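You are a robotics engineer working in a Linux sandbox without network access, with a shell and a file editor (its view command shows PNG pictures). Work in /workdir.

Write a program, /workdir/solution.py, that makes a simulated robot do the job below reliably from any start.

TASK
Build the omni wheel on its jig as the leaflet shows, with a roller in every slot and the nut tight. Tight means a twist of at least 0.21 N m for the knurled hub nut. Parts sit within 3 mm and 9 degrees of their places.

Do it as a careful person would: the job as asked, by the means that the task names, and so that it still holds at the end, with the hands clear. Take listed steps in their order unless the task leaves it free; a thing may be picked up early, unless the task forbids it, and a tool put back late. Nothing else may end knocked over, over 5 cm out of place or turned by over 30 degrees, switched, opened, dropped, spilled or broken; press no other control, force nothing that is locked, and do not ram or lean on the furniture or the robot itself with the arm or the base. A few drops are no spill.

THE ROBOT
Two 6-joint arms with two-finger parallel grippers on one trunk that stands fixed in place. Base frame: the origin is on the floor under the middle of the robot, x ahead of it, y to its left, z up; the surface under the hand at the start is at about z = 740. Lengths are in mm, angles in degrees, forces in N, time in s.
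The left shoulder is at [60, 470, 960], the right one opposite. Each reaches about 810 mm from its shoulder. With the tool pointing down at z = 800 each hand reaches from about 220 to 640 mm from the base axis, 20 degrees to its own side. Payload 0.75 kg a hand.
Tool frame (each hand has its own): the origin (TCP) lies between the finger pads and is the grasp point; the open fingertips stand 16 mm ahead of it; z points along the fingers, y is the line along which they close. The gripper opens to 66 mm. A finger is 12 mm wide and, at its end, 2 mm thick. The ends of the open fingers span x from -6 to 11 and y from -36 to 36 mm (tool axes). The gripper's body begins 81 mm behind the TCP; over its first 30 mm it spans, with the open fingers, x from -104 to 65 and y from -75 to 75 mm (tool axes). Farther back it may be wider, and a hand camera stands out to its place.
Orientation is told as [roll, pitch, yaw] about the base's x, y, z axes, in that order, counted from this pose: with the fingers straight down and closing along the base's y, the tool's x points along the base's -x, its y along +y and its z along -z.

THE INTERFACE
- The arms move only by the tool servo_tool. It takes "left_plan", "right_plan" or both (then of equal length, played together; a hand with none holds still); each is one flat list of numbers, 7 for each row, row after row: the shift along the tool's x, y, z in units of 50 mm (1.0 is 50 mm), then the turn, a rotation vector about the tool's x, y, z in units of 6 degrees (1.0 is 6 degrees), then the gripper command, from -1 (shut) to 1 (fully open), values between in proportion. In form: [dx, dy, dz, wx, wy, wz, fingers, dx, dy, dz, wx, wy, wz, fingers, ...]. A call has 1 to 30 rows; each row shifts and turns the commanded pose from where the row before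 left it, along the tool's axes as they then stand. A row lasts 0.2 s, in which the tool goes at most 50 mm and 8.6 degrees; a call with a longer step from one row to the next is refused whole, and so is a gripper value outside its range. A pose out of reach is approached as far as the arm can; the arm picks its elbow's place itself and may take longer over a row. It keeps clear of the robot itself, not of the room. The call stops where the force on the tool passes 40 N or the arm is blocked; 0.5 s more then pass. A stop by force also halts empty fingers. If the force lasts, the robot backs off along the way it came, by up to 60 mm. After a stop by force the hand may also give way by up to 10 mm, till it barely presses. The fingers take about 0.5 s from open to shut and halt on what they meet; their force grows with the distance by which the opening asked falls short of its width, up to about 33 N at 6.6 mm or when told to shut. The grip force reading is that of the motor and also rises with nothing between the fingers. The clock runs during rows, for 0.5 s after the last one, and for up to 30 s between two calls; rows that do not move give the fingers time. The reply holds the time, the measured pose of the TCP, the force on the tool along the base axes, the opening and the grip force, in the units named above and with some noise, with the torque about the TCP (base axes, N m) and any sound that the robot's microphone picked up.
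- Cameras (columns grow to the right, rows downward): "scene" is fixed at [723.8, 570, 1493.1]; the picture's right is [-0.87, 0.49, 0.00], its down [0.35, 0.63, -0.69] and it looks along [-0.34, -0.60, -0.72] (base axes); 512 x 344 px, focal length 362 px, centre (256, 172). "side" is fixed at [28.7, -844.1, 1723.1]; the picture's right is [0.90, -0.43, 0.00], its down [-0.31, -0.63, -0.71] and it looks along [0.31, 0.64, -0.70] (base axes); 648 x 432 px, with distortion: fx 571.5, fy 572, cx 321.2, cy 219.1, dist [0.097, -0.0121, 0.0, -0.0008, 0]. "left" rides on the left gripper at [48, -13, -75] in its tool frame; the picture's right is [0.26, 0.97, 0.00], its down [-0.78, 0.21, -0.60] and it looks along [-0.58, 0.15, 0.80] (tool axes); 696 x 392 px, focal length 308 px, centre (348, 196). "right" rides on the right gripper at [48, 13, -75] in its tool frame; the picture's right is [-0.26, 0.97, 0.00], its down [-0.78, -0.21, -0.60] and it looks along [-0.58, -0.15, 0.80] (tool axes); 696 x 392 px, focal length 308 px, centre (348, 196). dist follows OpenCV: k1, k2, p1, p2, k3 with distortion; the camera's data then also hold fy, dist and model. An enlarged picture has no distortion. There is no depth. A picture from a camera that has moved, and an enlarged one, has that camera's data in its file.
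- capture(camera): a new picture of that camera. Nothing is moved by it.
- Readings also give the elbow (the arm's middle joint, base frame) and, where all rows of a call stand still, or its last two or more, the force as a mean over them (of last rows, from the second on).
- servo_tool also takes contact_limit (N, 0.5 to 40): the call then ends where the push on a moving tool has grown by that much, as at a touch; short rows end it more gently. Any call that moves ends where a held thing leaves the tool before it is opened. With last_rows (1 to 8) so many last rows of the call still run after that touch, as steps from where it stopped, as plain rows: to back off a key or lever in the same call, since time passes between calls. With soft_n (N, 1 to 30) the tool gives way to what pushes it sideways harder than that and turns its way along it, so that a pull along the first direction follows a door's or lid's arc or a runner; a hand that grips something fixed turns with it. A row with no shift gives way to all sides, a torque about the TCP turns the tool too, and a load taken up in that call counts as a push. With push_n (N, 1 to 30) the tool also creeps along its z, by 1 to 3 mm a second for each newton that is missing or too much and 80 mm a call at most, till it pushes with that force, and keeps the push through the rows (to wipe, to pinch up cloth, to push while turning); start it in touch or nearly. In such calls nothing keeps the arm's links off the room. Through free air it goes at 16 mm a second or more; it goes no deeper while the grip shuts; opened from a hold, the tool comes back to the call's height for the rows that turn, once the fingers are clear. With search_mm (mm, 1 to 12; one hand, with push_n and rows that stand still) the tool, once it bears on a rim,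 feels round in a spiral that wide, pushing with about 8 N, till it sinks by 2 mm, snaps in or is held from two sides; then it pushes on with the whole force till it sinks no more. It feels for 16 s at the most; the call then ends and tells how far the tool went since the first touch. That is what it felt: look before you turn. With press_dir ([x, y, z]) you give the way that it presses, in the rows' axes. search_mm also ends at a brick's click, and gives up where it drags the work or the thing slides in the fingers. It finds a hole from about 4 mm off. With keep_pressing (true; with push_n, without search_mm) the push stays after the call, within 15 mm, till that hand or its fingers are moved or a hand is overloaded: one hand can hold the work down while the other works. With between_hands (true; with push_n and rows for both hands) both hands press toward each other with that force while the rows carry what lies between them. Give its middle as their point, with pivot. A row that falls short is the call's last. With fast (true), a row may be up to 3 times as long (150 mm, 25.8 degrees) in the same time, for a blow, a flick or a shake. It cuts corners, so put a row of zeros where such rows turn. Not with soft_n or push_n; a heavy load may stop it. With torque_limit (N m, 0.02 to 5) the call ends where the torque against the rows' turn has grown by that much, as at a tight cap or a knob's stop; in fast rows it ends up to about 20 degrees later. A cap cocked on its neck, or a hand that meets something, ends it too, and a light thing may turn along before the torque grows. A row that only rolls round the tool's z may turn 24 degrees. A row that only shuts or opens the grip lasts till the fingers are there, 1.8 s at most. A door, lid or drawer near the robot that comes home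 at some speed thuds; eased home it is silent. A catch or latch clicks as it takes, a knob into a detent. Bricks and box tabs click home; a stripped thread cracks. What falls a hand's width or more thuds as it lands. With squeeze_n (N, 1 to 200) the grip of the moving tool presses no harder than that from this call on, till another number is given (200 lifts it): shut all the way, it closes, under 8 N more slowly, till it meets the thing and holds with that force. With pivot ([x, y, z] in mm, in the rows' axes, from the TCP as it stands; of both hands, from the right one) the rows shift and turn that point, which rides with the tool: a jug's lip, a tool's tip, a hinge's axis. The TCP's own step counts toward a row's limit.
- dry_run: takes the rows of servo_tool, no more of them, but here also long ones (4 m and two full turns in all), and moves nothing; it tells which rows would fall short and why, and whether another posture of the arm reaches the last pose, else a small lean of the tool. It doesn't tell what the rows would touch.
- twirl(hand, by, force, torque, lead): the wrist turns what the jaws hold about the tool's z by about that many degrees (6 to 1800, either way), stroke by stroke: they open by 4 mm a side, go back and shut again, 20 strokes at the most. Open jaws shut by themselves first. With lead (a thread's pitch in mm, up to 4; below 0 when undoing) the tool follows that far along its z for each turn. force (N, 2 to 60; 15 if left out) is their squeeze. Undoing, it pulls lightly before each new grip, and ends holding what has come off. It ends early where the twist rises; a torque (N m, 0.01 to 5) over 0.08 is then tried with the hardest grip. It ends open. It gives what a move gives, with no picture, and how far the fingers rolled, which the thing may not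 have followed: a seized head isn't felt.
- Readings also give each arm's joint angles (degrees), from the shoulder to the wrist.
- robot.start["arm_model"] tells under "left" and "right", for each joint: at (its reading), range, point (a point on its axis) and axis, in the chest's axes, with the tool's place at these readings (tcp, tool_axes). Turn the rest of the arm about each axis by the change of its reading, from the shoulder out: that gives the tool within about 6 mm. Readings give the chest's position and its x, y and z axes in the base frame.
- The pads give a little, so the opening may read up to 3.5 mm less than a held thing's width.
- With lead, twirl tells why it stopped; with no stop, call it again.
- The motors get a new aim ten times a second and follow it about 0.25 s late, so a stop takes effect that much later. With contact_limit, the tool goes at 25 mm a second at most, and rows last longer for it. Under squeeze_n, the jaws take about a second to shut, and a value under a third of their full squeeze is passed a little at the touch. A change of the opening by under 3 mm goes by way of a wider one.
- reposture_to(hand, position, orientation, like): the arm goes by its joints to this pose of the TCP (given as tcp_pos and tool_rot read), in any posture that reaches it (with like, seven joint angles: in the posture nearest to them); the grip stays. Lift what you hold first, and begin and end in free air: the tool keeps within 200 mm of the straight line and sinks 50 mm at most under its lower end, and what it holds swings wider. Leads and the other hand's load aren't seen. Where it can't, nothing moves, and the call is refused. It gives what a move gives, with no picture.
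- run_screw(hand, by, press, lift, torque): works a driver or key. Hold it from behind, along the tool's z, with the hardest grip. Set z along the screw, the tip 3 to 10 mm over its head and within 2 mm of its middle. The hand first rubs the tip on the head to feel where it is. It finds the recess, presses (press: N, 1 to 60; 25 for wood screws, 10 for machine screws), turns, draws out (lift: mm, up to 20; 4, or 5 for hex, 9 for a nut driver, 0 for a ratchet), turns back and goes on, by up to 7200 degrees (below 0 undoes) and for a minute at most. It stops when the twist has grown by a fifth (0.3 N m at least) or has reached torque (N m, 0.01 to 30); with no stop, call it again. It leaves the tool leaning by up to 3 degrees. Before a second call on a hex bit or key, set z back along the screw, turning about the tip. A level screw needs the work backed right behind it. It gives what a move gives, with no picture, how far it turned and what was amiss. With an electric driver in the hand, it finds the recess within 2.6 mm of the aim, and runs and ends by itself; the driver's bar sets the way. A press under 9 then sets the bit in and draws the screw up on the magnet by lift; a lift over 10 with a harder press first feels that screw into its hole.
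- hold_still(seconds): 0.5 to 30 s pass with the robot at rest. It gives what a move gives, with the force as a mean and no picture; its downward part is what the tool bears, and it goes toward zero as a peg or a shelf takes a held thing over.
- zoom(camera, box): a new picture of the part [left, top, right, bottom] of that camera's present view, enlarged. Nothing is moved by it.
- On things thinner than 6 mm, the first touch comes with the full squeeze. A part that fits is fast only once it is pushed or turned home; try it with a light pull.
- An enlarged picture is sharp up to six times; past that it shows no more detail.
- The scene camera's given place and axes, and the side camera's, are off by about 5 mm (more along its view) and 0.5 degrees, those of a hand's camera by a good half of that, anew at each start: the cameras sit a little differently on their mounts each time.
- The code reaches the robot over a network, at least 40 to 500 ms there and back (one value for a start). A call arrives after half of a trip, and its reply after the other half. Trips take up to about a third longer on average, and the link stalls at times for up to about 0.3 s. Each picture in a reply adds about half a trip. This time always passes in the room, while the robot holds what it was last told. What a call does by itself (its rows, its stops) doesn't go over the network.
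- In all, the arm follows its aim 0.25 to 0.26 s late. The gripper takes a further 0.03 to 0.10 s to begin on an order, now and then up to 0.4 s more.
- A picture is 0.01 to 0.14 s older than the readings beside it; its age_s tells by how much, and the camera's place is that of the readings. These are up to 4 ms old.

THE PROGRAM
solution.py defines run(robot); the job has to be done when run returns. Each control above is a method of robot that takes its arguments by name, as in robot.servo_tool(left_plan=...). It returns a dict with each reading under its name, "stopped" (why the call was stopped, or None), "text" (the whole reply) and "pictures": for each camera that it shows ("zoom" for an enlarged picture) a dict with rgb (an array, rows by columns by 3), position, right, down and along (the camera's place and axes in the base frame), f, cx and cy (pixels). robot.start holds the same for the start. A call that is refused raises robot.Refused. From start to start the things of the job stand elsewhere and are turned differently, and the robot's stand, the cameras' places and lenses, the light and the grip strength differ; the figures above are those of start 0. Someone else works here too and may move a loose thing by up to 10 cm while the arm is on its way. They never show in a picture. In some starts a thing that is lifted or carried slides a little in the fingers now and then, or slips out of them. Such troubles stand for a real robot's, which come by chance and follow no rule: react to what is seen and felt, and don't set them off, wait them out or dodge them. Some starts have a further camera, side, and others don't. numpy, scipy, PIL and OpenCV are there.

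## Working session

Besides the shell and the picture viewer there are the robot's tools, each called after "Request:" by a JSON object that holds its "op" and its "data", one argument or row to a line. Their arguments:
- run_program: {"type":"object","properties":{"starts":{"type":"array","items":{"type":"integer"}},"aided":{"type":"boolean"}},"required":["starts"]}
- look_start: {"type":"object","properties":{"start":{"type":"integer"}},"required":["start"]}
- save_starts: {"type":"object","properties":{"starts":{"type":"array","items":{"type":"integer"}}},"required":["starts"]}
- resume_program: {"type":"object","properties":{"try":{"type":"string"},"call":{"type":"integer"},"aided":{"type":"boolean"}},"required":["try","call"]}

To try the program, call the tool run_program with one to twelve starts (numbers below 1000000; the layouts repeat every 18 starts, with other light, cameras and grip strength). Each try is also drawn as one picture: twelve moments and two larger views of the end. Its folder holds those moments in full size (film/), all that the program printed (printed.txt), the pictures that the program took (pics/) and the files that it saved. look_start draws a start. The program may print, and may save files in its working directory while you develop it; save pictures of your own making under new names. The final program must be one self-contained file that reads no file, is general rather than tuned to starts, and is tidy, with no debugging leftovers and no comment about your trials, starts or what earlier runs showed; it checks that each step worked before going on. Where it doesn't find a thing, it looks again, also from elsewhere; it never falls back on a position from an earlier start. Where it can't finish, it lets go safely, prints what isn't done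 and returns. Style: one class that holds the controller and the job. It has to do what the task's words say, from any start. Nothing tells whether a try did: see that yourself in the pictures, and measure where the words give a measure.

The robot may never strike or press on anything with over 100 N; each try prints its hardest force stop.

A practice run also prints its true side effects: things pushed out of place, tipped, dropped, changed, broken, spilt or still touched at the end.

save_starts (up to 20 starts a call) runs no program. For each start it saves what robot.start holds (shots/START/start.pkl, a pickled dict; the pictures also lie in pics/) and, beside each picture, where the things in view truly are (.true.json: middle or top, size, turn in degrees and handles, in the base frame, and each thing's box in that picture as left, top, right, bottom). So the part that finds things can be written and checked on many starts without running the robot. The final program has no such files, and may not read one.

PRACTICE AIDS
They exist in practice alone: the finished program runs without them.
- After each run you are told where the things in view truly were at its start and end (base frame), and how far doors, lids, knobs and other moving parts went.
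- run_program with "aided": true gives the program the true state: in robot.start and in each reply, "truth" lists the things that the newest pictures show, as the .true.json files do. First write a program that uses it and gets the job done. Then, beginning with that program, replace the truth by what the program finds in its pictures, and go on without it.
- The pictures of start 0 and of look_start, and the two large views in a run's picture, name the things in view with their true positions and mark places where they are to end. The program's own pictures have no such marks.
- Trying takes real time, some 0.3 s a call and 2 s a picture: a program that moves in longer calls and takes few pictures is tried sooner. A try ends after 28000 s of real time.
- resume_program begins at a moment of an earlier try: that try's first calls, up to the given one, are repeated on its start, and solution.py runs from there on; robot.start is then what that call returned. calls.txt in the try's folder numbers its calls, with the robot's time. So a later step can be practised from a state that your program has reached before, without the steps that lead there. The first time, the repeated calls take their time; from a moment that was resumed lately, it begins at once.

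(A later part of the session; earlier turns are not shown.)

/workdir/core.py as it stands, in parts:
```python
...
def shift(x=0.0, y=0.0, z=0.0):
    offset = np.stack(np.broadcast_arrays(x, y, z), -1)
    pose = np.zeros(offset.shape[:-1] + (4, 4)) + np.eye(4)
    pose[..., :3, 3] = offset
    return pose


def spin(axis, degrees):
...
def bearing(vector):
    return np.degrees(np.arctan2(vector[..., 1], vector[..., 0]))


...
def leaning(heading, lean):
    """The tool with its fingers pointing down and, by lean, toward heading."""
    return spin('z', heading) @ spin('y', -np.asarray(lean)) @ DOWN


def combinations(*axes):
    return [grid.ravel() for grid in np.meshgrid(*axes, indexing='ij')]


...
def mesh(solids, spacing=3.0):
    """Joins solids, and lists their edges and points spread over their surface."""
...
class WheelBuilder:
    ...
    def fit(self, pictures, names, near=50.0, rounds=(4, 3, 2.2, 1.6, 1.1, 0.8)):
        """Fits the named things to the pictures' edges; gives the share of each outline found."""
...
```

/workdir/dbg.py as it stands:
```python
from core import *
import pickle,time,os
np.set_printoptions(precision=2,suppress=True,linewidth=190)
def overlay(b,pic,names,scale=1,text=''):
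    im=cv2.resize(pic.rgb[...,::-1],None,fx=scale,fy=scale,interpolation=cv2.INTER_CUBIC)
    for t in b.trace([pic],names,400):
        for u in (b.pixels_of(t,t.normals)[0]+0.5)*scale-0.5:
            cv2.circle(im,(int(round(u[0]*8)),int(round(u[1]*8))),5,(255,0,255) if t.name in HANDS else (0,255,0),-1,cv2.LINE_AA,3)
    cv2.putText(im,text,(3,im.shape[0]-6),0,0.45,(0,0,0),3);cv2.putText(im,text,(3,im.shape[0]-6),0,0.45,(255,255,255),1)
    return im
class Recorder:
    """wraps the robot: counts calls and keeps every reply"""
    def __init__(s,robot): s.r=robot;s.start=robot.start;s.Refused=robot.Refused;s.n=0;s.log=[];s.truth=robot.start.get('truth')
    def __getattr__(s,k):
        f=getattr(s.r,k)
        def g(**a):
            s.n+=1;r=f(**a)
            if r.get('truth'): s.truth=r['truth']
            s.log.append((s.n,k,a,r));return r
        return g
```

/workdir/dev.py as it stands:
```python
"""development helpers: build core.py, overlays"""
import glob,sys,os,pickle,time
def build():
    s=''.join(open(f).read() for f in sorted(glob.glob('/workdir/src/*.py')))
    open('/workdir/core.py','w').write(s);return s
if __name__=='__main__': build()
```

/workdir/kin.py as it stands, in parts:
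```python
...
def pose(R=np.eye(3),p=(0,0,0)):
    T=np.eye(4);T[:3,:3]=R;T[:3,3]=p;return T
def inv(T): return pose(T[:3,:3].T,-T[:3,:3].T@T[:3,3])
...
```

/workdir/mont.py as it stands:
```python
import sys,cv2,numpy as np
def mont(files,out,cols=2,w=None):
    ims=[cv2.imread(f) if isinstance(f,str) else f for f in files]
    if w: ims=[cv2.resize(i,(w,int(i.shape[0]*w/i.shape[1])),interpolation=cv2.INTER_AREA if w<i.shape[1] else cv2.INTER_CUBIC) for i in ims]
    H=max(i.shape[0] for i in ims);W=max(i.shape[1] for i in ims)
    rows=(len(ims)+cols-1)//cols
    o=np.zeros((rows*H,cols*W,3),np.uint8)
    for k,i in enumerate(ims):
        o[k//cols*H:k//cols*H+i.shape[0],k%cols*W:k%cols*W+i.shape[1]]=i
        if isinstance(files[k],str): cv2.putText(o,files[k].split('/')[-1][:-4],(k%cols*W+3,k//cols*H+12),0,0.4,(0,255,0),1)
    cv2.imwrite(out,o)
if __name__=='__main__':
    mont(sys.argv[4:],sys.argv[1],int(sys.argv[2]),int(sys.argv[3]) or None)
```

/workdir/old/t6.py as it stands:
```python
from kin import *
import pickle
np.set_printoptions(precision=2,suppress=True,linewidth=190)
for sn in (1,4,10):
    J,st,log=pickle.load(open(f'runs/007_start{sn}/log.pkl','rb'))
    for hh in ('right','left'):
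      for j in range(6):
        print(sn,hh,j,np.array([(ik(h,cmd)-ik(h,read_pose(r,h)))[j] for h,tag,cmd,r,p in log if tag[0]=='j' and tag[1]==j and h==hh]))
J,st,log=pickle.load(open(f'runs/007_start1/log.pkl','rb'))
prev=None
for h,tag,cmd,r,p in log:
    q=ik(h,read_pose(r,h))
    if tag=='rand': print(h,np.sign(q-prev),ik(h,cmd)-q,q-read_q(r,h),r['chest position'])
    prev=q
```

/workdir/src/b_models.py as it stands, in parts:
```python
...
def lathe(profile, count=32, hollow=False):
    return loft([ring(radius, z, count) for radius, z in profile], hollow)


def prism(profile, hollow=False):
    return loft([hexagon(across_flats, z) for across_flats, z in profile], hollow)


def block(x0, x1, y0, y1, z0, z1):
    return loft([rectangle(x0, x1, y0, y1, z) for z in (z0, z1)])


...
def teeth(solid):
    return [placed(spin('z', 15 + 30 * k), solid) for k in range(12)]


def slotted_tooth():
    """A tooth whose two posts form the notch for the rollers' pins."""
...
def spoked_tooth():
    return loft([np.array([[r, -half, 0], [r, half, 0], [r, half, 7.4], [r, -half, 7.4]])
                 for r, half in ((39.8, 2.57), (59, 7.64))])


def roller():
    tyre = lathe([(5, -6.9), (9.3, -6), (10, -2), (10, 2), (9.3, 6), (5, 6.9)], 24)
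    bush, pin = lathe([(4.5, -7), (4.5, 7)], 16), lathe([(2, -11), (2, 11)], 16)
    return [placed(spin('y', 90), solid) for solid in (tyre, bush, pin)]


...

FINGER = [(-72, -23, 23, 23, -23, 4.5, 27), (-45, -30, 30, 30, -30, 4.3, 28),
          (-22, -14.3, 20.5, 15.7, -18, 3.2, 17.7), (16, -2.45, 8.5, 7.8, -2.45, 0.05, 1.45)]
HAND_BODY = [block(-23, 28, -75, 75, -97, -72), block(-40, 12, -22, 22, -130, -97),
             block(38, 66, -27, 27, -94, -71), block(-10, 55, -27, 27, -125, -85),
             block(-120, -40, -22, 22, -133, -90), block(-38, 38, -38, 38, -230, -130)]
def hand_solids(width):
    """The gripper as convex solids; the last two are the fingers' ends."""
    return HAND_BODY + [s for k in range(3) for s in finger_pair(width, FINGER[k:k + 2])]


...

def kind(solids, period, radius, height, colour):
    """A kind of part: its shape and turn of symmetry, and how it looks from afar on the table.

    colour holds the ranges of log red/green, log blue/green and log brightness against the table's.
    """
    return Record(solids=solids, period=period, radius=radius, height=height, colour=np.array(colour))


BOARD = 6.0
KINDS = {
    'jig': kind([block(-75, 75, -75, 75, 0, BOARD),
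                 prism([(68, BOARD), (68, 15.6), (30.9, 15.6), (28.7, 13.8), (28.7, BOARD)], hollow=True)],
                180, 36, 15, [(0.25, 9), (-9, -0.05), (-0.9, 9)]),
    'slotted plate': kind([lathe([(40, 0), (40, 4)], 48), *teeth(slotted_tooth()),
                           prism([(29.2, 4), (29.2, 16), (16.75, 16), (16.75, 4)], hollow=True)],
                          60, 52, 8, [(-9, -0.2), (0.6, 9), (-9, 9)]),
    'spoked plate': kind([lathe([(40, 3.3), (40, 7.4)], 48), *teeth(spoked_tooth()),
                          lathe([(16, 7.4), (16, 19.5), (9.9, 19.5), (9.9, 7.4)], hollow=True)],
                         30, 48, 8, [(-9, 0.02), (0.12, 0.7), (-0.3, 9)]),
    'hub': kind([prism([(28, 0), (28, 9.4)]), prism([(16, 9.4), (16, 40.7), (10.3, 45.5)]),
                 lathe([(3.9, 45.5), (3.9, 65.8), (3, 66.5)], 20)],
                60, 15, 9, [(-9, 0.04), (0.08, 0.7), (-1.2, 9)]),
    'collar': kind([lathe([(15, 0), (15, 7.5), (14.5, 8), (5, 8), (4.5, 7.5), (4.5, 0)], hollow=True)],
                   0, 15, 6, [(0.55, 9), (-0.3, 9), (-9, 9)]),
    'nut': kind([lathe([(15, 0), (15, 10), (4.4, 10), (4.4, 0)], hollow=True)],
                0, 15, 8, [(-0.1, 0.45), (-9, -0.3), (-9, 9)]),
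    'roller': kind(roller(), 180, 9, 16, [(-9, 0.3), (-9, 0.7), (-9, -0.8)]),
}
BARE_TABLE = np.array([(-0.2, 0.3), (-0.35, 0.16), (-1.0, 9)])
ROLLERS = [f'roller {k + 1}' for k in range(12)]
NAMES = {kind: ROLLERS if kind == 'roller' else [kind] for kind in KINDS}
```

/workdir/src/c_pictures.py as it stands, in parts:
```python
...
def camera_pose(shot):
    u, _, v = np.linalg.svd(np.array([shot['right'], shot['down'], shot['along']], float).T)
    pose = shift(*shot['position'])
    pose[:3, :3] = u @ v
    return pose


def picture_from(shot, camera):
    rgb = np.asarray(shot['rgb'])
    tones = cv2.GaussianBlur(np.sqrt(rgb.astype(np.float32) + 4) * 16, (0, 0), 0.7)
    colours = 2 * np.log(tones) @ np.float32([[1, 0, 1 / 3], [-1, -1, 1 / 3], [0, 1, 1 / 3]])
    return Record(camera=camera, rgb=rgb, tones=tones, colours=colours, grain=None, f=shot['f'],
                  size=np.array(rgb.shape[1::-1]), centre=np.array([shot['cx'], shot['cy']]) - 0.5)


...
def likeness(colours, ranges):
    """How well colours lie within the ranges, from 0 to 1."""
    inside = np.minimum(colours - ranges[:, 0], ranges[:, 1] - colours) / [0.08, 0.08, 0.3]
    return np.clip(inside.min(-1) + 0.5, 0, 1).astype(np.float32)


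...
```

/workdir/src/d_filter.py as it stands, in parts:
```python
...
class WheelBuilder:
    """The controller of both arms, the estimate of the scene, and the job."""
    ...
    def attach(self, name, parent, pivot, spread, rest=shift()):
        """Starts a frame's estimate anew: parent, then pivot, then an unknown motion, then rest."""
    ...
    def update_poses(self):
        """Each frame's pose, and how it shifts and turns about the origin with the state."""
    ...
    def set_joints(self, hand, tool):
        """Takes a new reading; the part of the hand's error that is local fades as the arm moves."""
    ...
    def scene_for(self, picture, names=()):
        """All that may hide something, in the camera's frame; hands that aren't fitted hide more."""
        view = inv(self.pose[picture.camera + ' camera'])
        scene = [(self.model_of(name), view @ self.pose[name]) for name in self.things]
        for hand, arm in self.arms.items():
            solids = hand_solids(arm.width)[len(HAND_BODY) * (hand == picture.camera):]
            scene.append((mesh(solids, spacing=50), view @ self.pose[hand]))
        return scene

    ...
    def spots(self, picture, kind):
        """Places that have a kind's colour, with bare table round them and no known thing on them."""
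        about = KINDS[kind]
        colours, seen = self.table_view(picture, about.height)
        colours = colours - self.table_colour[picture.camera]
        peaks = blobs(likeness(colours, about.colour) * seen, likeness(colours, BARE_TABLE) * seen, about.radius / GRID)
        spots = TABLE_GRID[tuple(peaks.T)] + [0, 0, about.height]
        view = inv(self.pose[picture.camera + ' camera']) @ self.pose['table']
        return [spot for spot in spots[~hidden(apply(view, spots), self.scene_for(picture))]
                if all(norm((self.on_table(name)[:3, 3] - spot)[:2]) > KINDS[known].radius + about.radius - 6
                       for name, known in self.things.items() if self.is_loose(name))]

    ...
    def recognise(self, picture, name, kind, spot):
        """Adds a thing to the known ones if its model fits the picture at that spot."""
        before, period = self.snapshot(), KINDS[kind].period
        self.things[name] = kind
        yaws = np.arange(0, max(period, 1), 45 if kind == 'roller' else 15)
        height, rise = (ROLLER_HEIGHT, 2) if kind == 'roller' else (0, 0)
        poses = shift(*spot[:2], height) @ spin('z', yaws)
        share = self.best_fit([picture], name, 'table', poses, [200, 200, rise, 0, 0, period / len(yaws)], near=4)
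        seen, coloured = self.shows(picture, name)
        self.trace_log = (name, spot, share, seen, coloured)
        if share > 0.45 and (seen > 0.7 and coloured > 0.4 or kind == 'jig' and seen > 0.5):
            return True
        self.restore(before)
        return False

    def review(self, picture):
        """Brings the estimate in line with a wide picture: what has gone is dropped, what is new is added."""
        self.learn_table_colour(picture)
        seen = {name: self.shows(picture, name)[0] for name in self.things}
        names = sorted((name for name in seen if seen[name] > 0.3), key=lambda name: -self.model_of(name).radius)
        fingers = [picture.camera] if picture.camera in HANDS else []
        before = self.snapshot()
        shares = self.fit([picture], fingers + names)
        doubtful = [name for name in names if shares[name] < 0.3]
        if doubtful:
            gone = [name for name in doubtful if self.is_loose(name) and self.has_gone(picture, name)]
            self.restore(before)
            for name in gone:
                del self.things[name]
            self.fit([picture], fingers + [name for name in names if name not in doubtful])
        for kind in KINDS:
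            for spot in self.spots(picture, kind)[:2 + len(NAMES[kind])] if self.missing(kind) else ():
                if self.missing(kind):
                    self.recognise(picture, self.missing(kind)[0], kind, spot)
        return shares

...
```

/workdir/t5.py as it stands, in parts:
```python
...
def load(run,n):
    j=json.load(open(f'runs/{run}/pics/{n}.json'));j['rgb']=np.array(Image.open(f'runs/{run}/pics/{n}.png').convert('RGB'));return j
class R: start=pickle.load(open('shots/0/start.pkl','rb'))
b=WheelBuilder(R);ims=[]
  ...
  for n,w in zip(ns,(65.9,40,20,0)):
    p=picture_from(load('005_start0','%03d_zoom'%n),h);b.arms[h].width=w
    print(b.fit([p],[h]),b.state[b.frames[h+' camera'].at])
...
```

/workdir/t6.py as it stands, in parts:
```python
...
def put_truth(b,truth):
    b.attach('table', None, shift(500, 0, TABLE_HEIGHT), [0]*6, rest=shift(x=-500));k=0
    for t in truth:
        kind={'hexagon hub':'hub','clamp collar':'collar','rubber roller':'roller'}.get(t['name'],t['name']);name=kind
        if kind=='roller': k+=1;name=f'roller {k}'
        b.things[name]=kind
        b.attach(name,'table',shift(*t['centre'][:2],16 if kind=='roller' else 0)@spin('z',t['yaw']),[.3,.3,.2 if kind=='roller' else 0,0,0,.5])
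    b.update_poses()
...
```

```bash
cd /workdir && python3 - <<'EOF'
s=open('src/b_models.py').read()
i=s.index('def kind(')
s=s[:i]+'''BOARD = 6.0

# period: the turn after which a part looks the same. radius, height and colour: how it shows on the
# table, colour as ranges of log red/green, log blue/green and log brightness against the table's.
# share: how much of its outline has to be found. width: what the fingers close on.
KINDS = {
    'jig': Record(
        solids=[block(-75, 75, -75, 75, 0, BOARD),
                prism([(68, BOARD), (68, 15.6), (30.9, 15.6), (28.7, 13.8), (28.7, BOARD)], hollow=True)],
        period=180, radius=36, height=15, colour=[(0.25, 9), (-9, -0.05), (-0.9, 9)], share=0.6),
    'slotted plate': Record(
        solids=[lathe([(40, 0), (40, 4)], 48), *teeth(slotted_tooth()),
                prism([(29.2, 4), (29.2, 16), (16.75, 16), (16.75, 4)], hollow=True)],
        period=60, radius=52, height=8, colour=[(-9, -0.2), (0.6, 9), (-9, 9)], share=0.25, width=29.2),
    'spoked plate': Record(
        solids=[lathe([(40, 3.3), (40, 7.4)], 48), *teeth(spoked_tooth()),
                lathe([(16, 7.4), (16, 19.5), (9.9, 19.5), (9.9, 7.4)], hollow=True)],
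        period=30, radius=48, height=8, colour=[(-9, 0.02), (0.12, 0.7), (-0.3, 9)], share=0.45, width=32),
    'hub': Record(
        solids=[prism([(28, 0), (28, 9.4)]), prism([(16, 9.4), (16, 40.7), (10.3, 45.5)]),
                lathe([(3.9, 45.5), (3.9, 65.8), (3, 66.5)], 20)],
        period=60, radius=15, height=9, colour=[(-9, 0.06), (0.06, 0.7), (-1.2, 9)], share=0.53, width=16),
    'collar': Record(
        solids=[lathe([(15, 0), (15, 7.5), (14.5, 8), (5, 8), (4.5, 7.5), (4.5, 0)], hollow=True)],
        period=0, radius=15, height=6, colour=[(0.5, 9), (-0.3, 9), (-9, 9)], share=0.5, width=30),
    'nut': Record(
        solids=[lathe([(15, 0), (15, 10), (4.4, 10), (4.4, 0)], hollow=True)],
        period=0, radius=15, height=8, colour=[(-0.1, 0.45), (-9, -0.3), (-9, 9)], share=0.5, width=30),
    'roller': Record(
        solids=roller(),
        period=180, radius=10, height=16, colour=[(-9, 0.3), (-9, 0.7), (-9, -0.9)], share=0.45, width=20),
}
BARE_TABLE = [(-0.2, 0.3), (-0.35, 0.16), (-1.0, 9)]
ROLLERS = [f'roller {k + 1}' for k in range(12)]
NAMES = {kind: ROLLERS if kind == 'roller' else [kind] for kind in KINDS}


def turns_of(kind):
    """The turns that leave a part as it was; for a roller, those that keep the hand above it."""
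    if kind == 'roller':
        flip, roll = combinations([0, 180], np.arange(-40, 41, 8))
        return spin('z', flip) @ spin('x', roll)
    return spin('z', np.arange(0, 360, KINDS[kind].period or 10))


def grasps_of(kind):
    """The tool's poses against a held part: the fingers' ends lie at a given point of it."""
    if kind == 'roller':
        return leaning(0, np.arange(-32, 41, 8)) @ shift(-3, 0, 3.5 - FINGER_END)
    across, height = {'hub': (3, 22), 'slotted plate': (3, 9.5), 'spoked plate': (6.5, 11),
                      'collar': (6.5, 2.8), 'nut': (6.5, 3.5)}[kind]
    return shift(z=height) @ leaning(0, np.arange(24, 57, 4)) @ shift(-across, 0, -FINGER_END)
'''
s=s.replace("FINGER = [(-72","FINGER_END = 16.0\nFINGER = [(-72").replace("(16, -2.45, 8.5, 7.8","(FINGER_END, -2.45, 8.5, 7.8")
open('src/b_models.py','w').write(s)
s=open('src/c_pictures.py').read()
s=s.replace("    inside = np.minimum(colours - ranges[:, 0], ranges[:, 1] - colours) / [0.08, 0.08, 0.3]","    low, high = np.transpose(ranges)\n    inside = np.minimum(colours - low, high - colours) / [0.08, 0.08, 0.3]")
open('src/c_pictures.py','w').write(s)
s=open('src/d_filter.py').read()
s=s.replace("if share > 0.45 and (seen > 0.7 and coloured > 0.4 or kind == 'jig' and seen > 0.5):","if share > KINDS[kind].share and (seen > 0.7 and coloured > 0.4 or kind == 'jig' and seen > 0.5):")
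s=s.replace("shares[name] < 0.3]","shares[name] < 0.6 * KINDS[self.things[name]].share]")
s=s.replace("KINDS[known].radius + about.radius - 6","KINDS[known].radius + about.radius")
s=s.replace("            solids = hand_solids(arm.width)[len(HAND_BODY) * (hand == picture.camera):]\n","            solids = hand_solids(arm.width)[len(HAND_BODY) * (hand == picture.camera):]\n")
open('src/d_filter.py','w').write(s)
EOF
python3 dev.py && python3 t4.py 18 20 23 27 | cut -c1-170 | grep -v "^[0-9]" | grep -v "False roller"; python3 t4.py 27 >/dev/null
```

```text
    True spoked plate [ 668. -208.] [0.71 1.   0.83]
    False hub [ 268. -464.] [0.03 0.99 0.81]
    False hub [ 294. -504.] [0.02 1.   0.77]
    False hub [ 284. -406.] [0.  1.  0.5]
    True collar [392.  34.] [0.85 0.81 0.72]
    False hub [ 348. -478.] [0.04 0.84 0.78]
    False hub [ 340. -510.] [0.05 1.   0.81]
    False hub [492. -20.] [0.45 0.31 0.44]
    True nut [462. -72.] [0.98 1.   0.95]
    True hub [ 528. -156.] [0.68 1.   0.78]
    True jig [566. -10.] [0.85 0.71 0.24]
    True slotted plate [630. 236.] [0.46 1.   0.83]
nut 3.2 1.0 [465.87 -73.32 737.18] 0 hexagon hub [-64.13  77.68] 0
jig 3.2 0.0 [559.88  -2.6  737.17] 90 hexagon hub [ 29.88 148.4 ] -29
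[array([-0.09,  0.36,  0.05, -0.22,  2.16, -1.07]), array([ 0.19,  0.11,  0.11, -0.38,  1.7 ,  0.86]), array([-0.  , -0.  , -2.88, -0.06, -0.04,  0.  ])]
    True spoked plate [ 630. -170.] [0.77 0.99 0.83]
    True hub [436. -32.] [0.77 1.   0.61]
    False nut [ 518. -112.] [0.45 0.88 0.37]
    True nut [ 532. -122.] [0.95 1.   0.96]
    True jig [570. -14.] [0.85 0.63 0.2 ]
    True slotted plate [628. 212.] [0.41 1.   0.87]
    True collar [416.  26.] [0.86 1.   0.74]
nut 3.2 1.1 [ 530.49 -115.05  739.32] 0 hexagon hub [ 89.49 -84.05] 0
jig 3.1 0.0 [565.04  -1.18 739.29] 90 hexagon hub [124.04  29.82] -10
[array([ 0.37,  1.12,  0.26, -3.03, -0.78,  0.6 ]), array([-0.13,  0.11, -0.09,  0.5 ,  0.62, -0.37]), array([ 0.  ,  0.  , -0.7 , -0.01,  0.01, -0.  ])]
    True spoked plate [ 622. -210.] [0.69 1.   0.87]
    False hub [ 270. -520.] [0.   0.99 0.53]
    False hub [ 280. -480.] [0.   1.   0.48]
    False hub [ 758. -286.] [0.4  1.   0.78]
    False nut [456. -60.] [0.8  0.52 0.95]
    True hub [ 500. -120.] [0.67 1.   0.76]
    True nut [472. -64.] [0.96 0.85 0.98]
    True jig [576. -16.] [0.7  0.66 0.22]
    False collar [416. 104.] [0.93 0.42 0.76]
    True slotted plate [608. 224.] [0.26 1.   0.7 ]
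    True collar [406.  96.] [0.8  1.   0.55]
nut 3.3 1.1 [465.01 -61.24 739.54] 0 hexagon hub [-35.99  57.76] 0
jig 3.3 0.0 [564.85   1.   739.83] 90 hexagon hub [ 63.85 120.  ] 11
[array([ 0.54,  0.16,  0.03, -0.61, -0.76,  1.4 ]), array([-0.05,  0.65, -1.02,  0.77, -0.52, -0.55]), array([ 0.  ,  0.  , -0.25,  0.15, -0.07,  0.  ])]
    False spoked plate [ 758. -150.] [0.17 1.   0.65]
    False spoked plate [ 610. -176.] [0.19 1.   0.64]
    False hub [ 270. -486.] [0.   1.   0.92]
    False hub [ 286. -426.] [0.   1.   0.58]
    False hub [ 728. -168.] [0.46 1.   0.69]
    True nut [420. -66.] [0.87 1.   0.92]
    False hub [ 372. -484.] [0.   1.   0.71]
    True hub [ 456. -130.] [0.66 1.   0.76]
    True jig [580. -16.] [0.96 0.69 0.1 ]
    True spoked plate [ 632. -150.] [0.71 1.   0.82]
    True collar [532.  88.] [0.79 0.95 0.71]
    True slotted plate [660. 224.] [0.64 1.   0.91]
nut 3.0 0.9 [436.58 -49.26 742.9 ] 0 hexagon hub [-8.42 84.74] 0
jig 3.1 0.0 [571.02   2.15 743.18] 90 clamp collar [ 47.02 -89.85] 11
[array([ 0.42,  0.02, -0.5 , -0.35, -1.72, -0.45]), array([ 1.83, -0.39, -0.43, -4.11,  0.54,  1.69]), array([ 0.  ,  0.  ,  3.06,  0.06, -0.09, -0.  ])]
```

View /workdir/v/a.png

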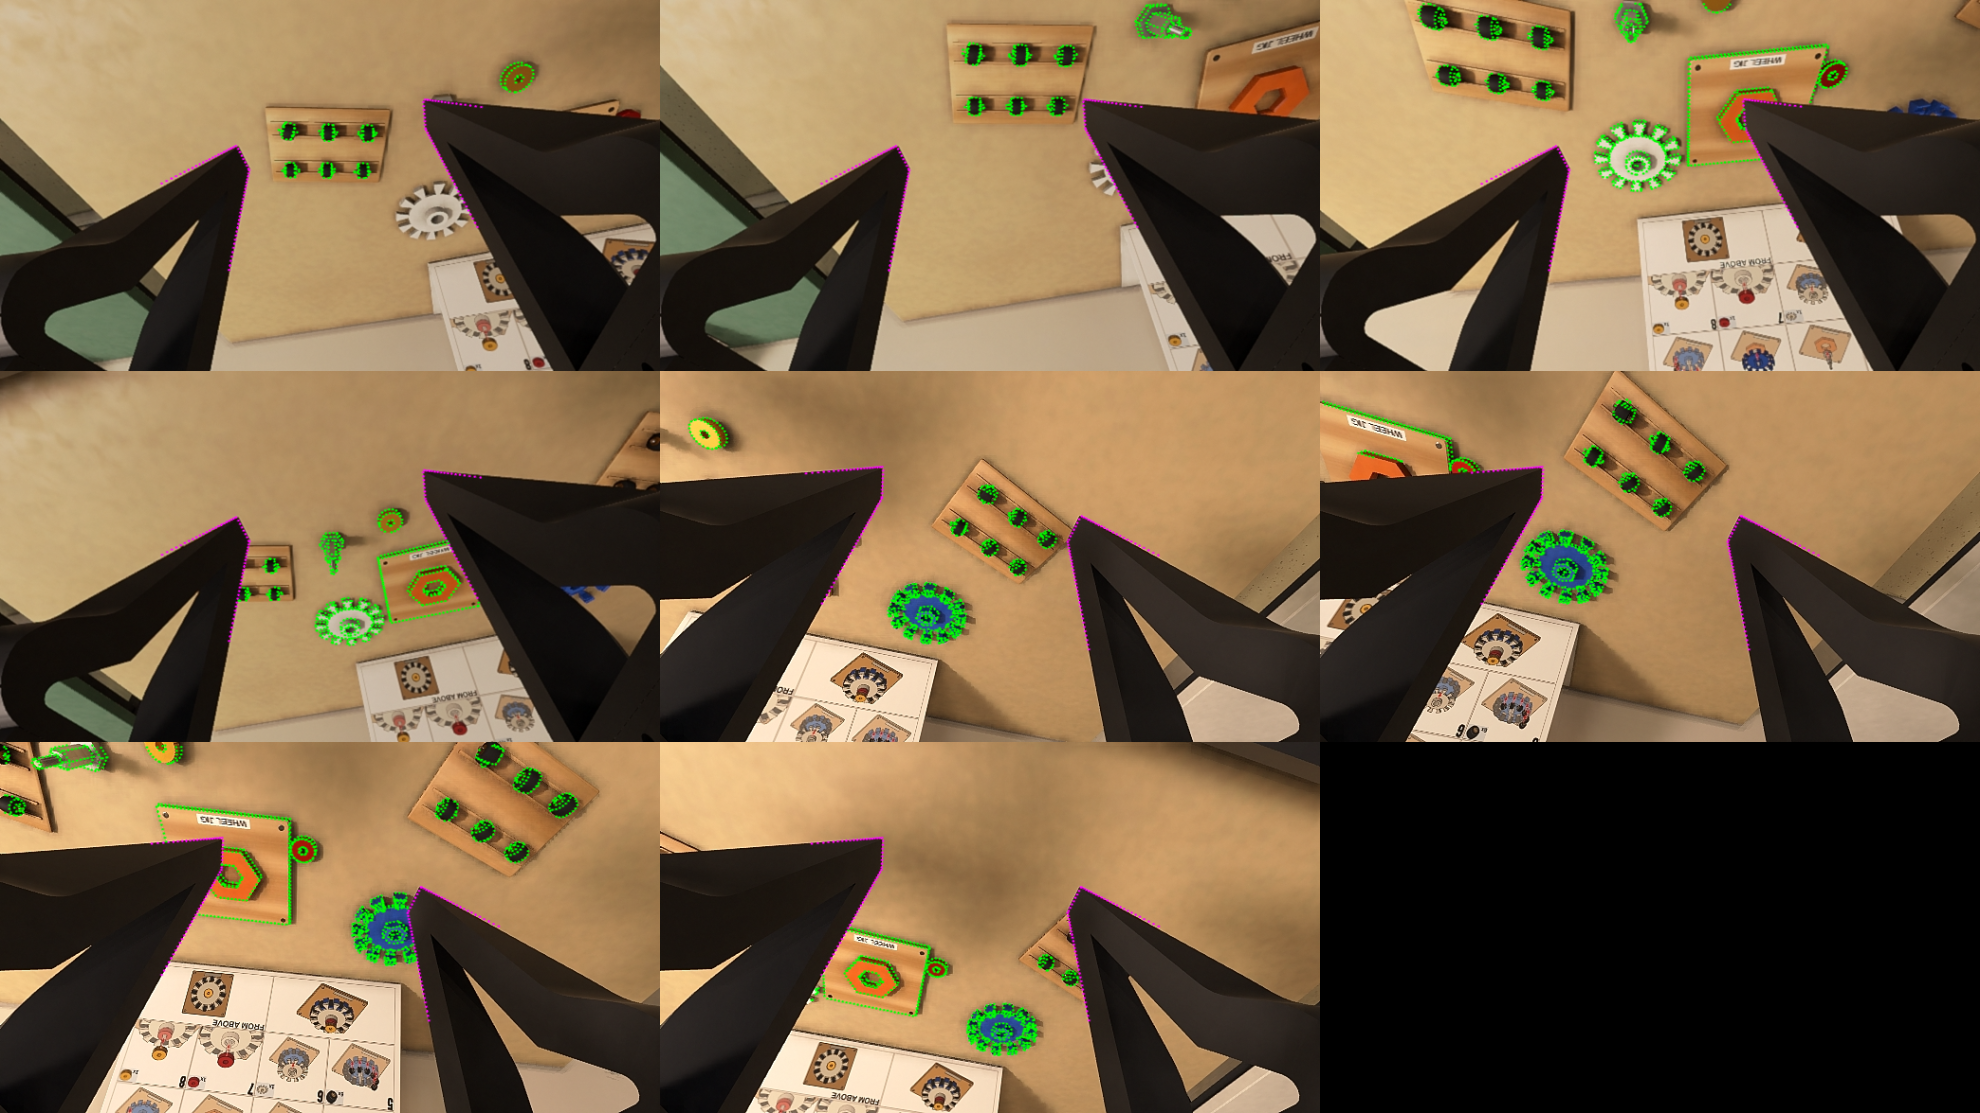

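```bash
cd /workdir && cat > t7.py <<'EOF'
from dbg import *
from mont import mont
import json
from PIL import Image
from t6 import put_truth
def load(run,n):
    j=json.load(open(f'runs/{run}/pics/{n}.json'));j['rgb']=np.array(Image.open(f'runs/{run}/pics/{n}.png').convert('RGB'));return j
class R: start=pickle.load(open('shots/0/start.pkl','rb'))
b=WheelBuilder(R);ims=[]
tr=pickle.load(open('runs/010_start18/log.pkl','rb'))[1][1][3]['truth'];put_truth(b,tr)
rs=[n for n in ROLLERS if b.pose[n][1,3]<0];c=np.mean([b.pose[n][:3,3] for n in rs],0)
b.attach('rack','table',shift(c[0],c[1],0)@spin('z',bearing(b.pose[rs[0]][:2,0])),[0]*6)
b.models['rack']=mesh([block(-80,80,-55,55,0,6)]+[block(-70,70,y+s*10-1.5,y+s*10+1.5,6,10) for y in(-28,28) for s in(-1,1)]);b.update_poses()
for n in ('024','053','055','056'):
    sh=load('005_start0',n+'_zoom');p=picture_from(sh,'right');b.arms['right'].width=66 if n!='024' else 20
    b.set_joints('right',camera_pose(sh)@inv(b.arms['right'].mount));b.things.pop('rack',0)
    print(b.fit([p],['spoked plate']*(n=='024')+rs));b.things['rack']='rack'
    if n!='024': ims.append(overlay(b,p,rs+['rack'],2))
mont(ims,'v/a.png',1)
EOF
python3 t7.py
```

```text
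{'spoked plate': np.float64(0.8383838383838383), 'roller 7': np.float64(0.6333333333333333), 'roller 8': np.float64(0.7096774193548387), 'roller 9': np.float64(0.6333333333333333), 'roller 10': np.float64(0.6666666666666666), 'roller 11': np.float64(0.5333333333333333), 'roller 12': np.float64(0.6333333333333333)}
{'roller 7': np.float64(0.5238095238095238), 'roller 8': np.float64(0.7654320987654321), 'roller 9': np.float64(0.8144329896907216), 'roller 10': np.float64(0.8307692307692308), 'roller 11': np.float64(0.7727272727272727), 'roller 12': np.float64(0.7727272727272727)}
{'roller 7': np.float64(0.7272727272727273), 'roller 8': np.float64(0.732824427480916), 'roller 9': np.float64(0.7232142857142857), 'roller 10': np.float64(0.7529411764705882), 'roller 11': np.float64(0.8), 'roller 12': np.float64(0.7407407407407407)}
{'roller 7': np.float64(0.0), 'roller 8': np.float64(0.45686900958466453), 'roller 9': np.float64(0.0), 'roller 10': np.float64(0.0), 'roller 11': np.float64(0.8157894736842105), 'roller 12': np.float64(0.0)}
```

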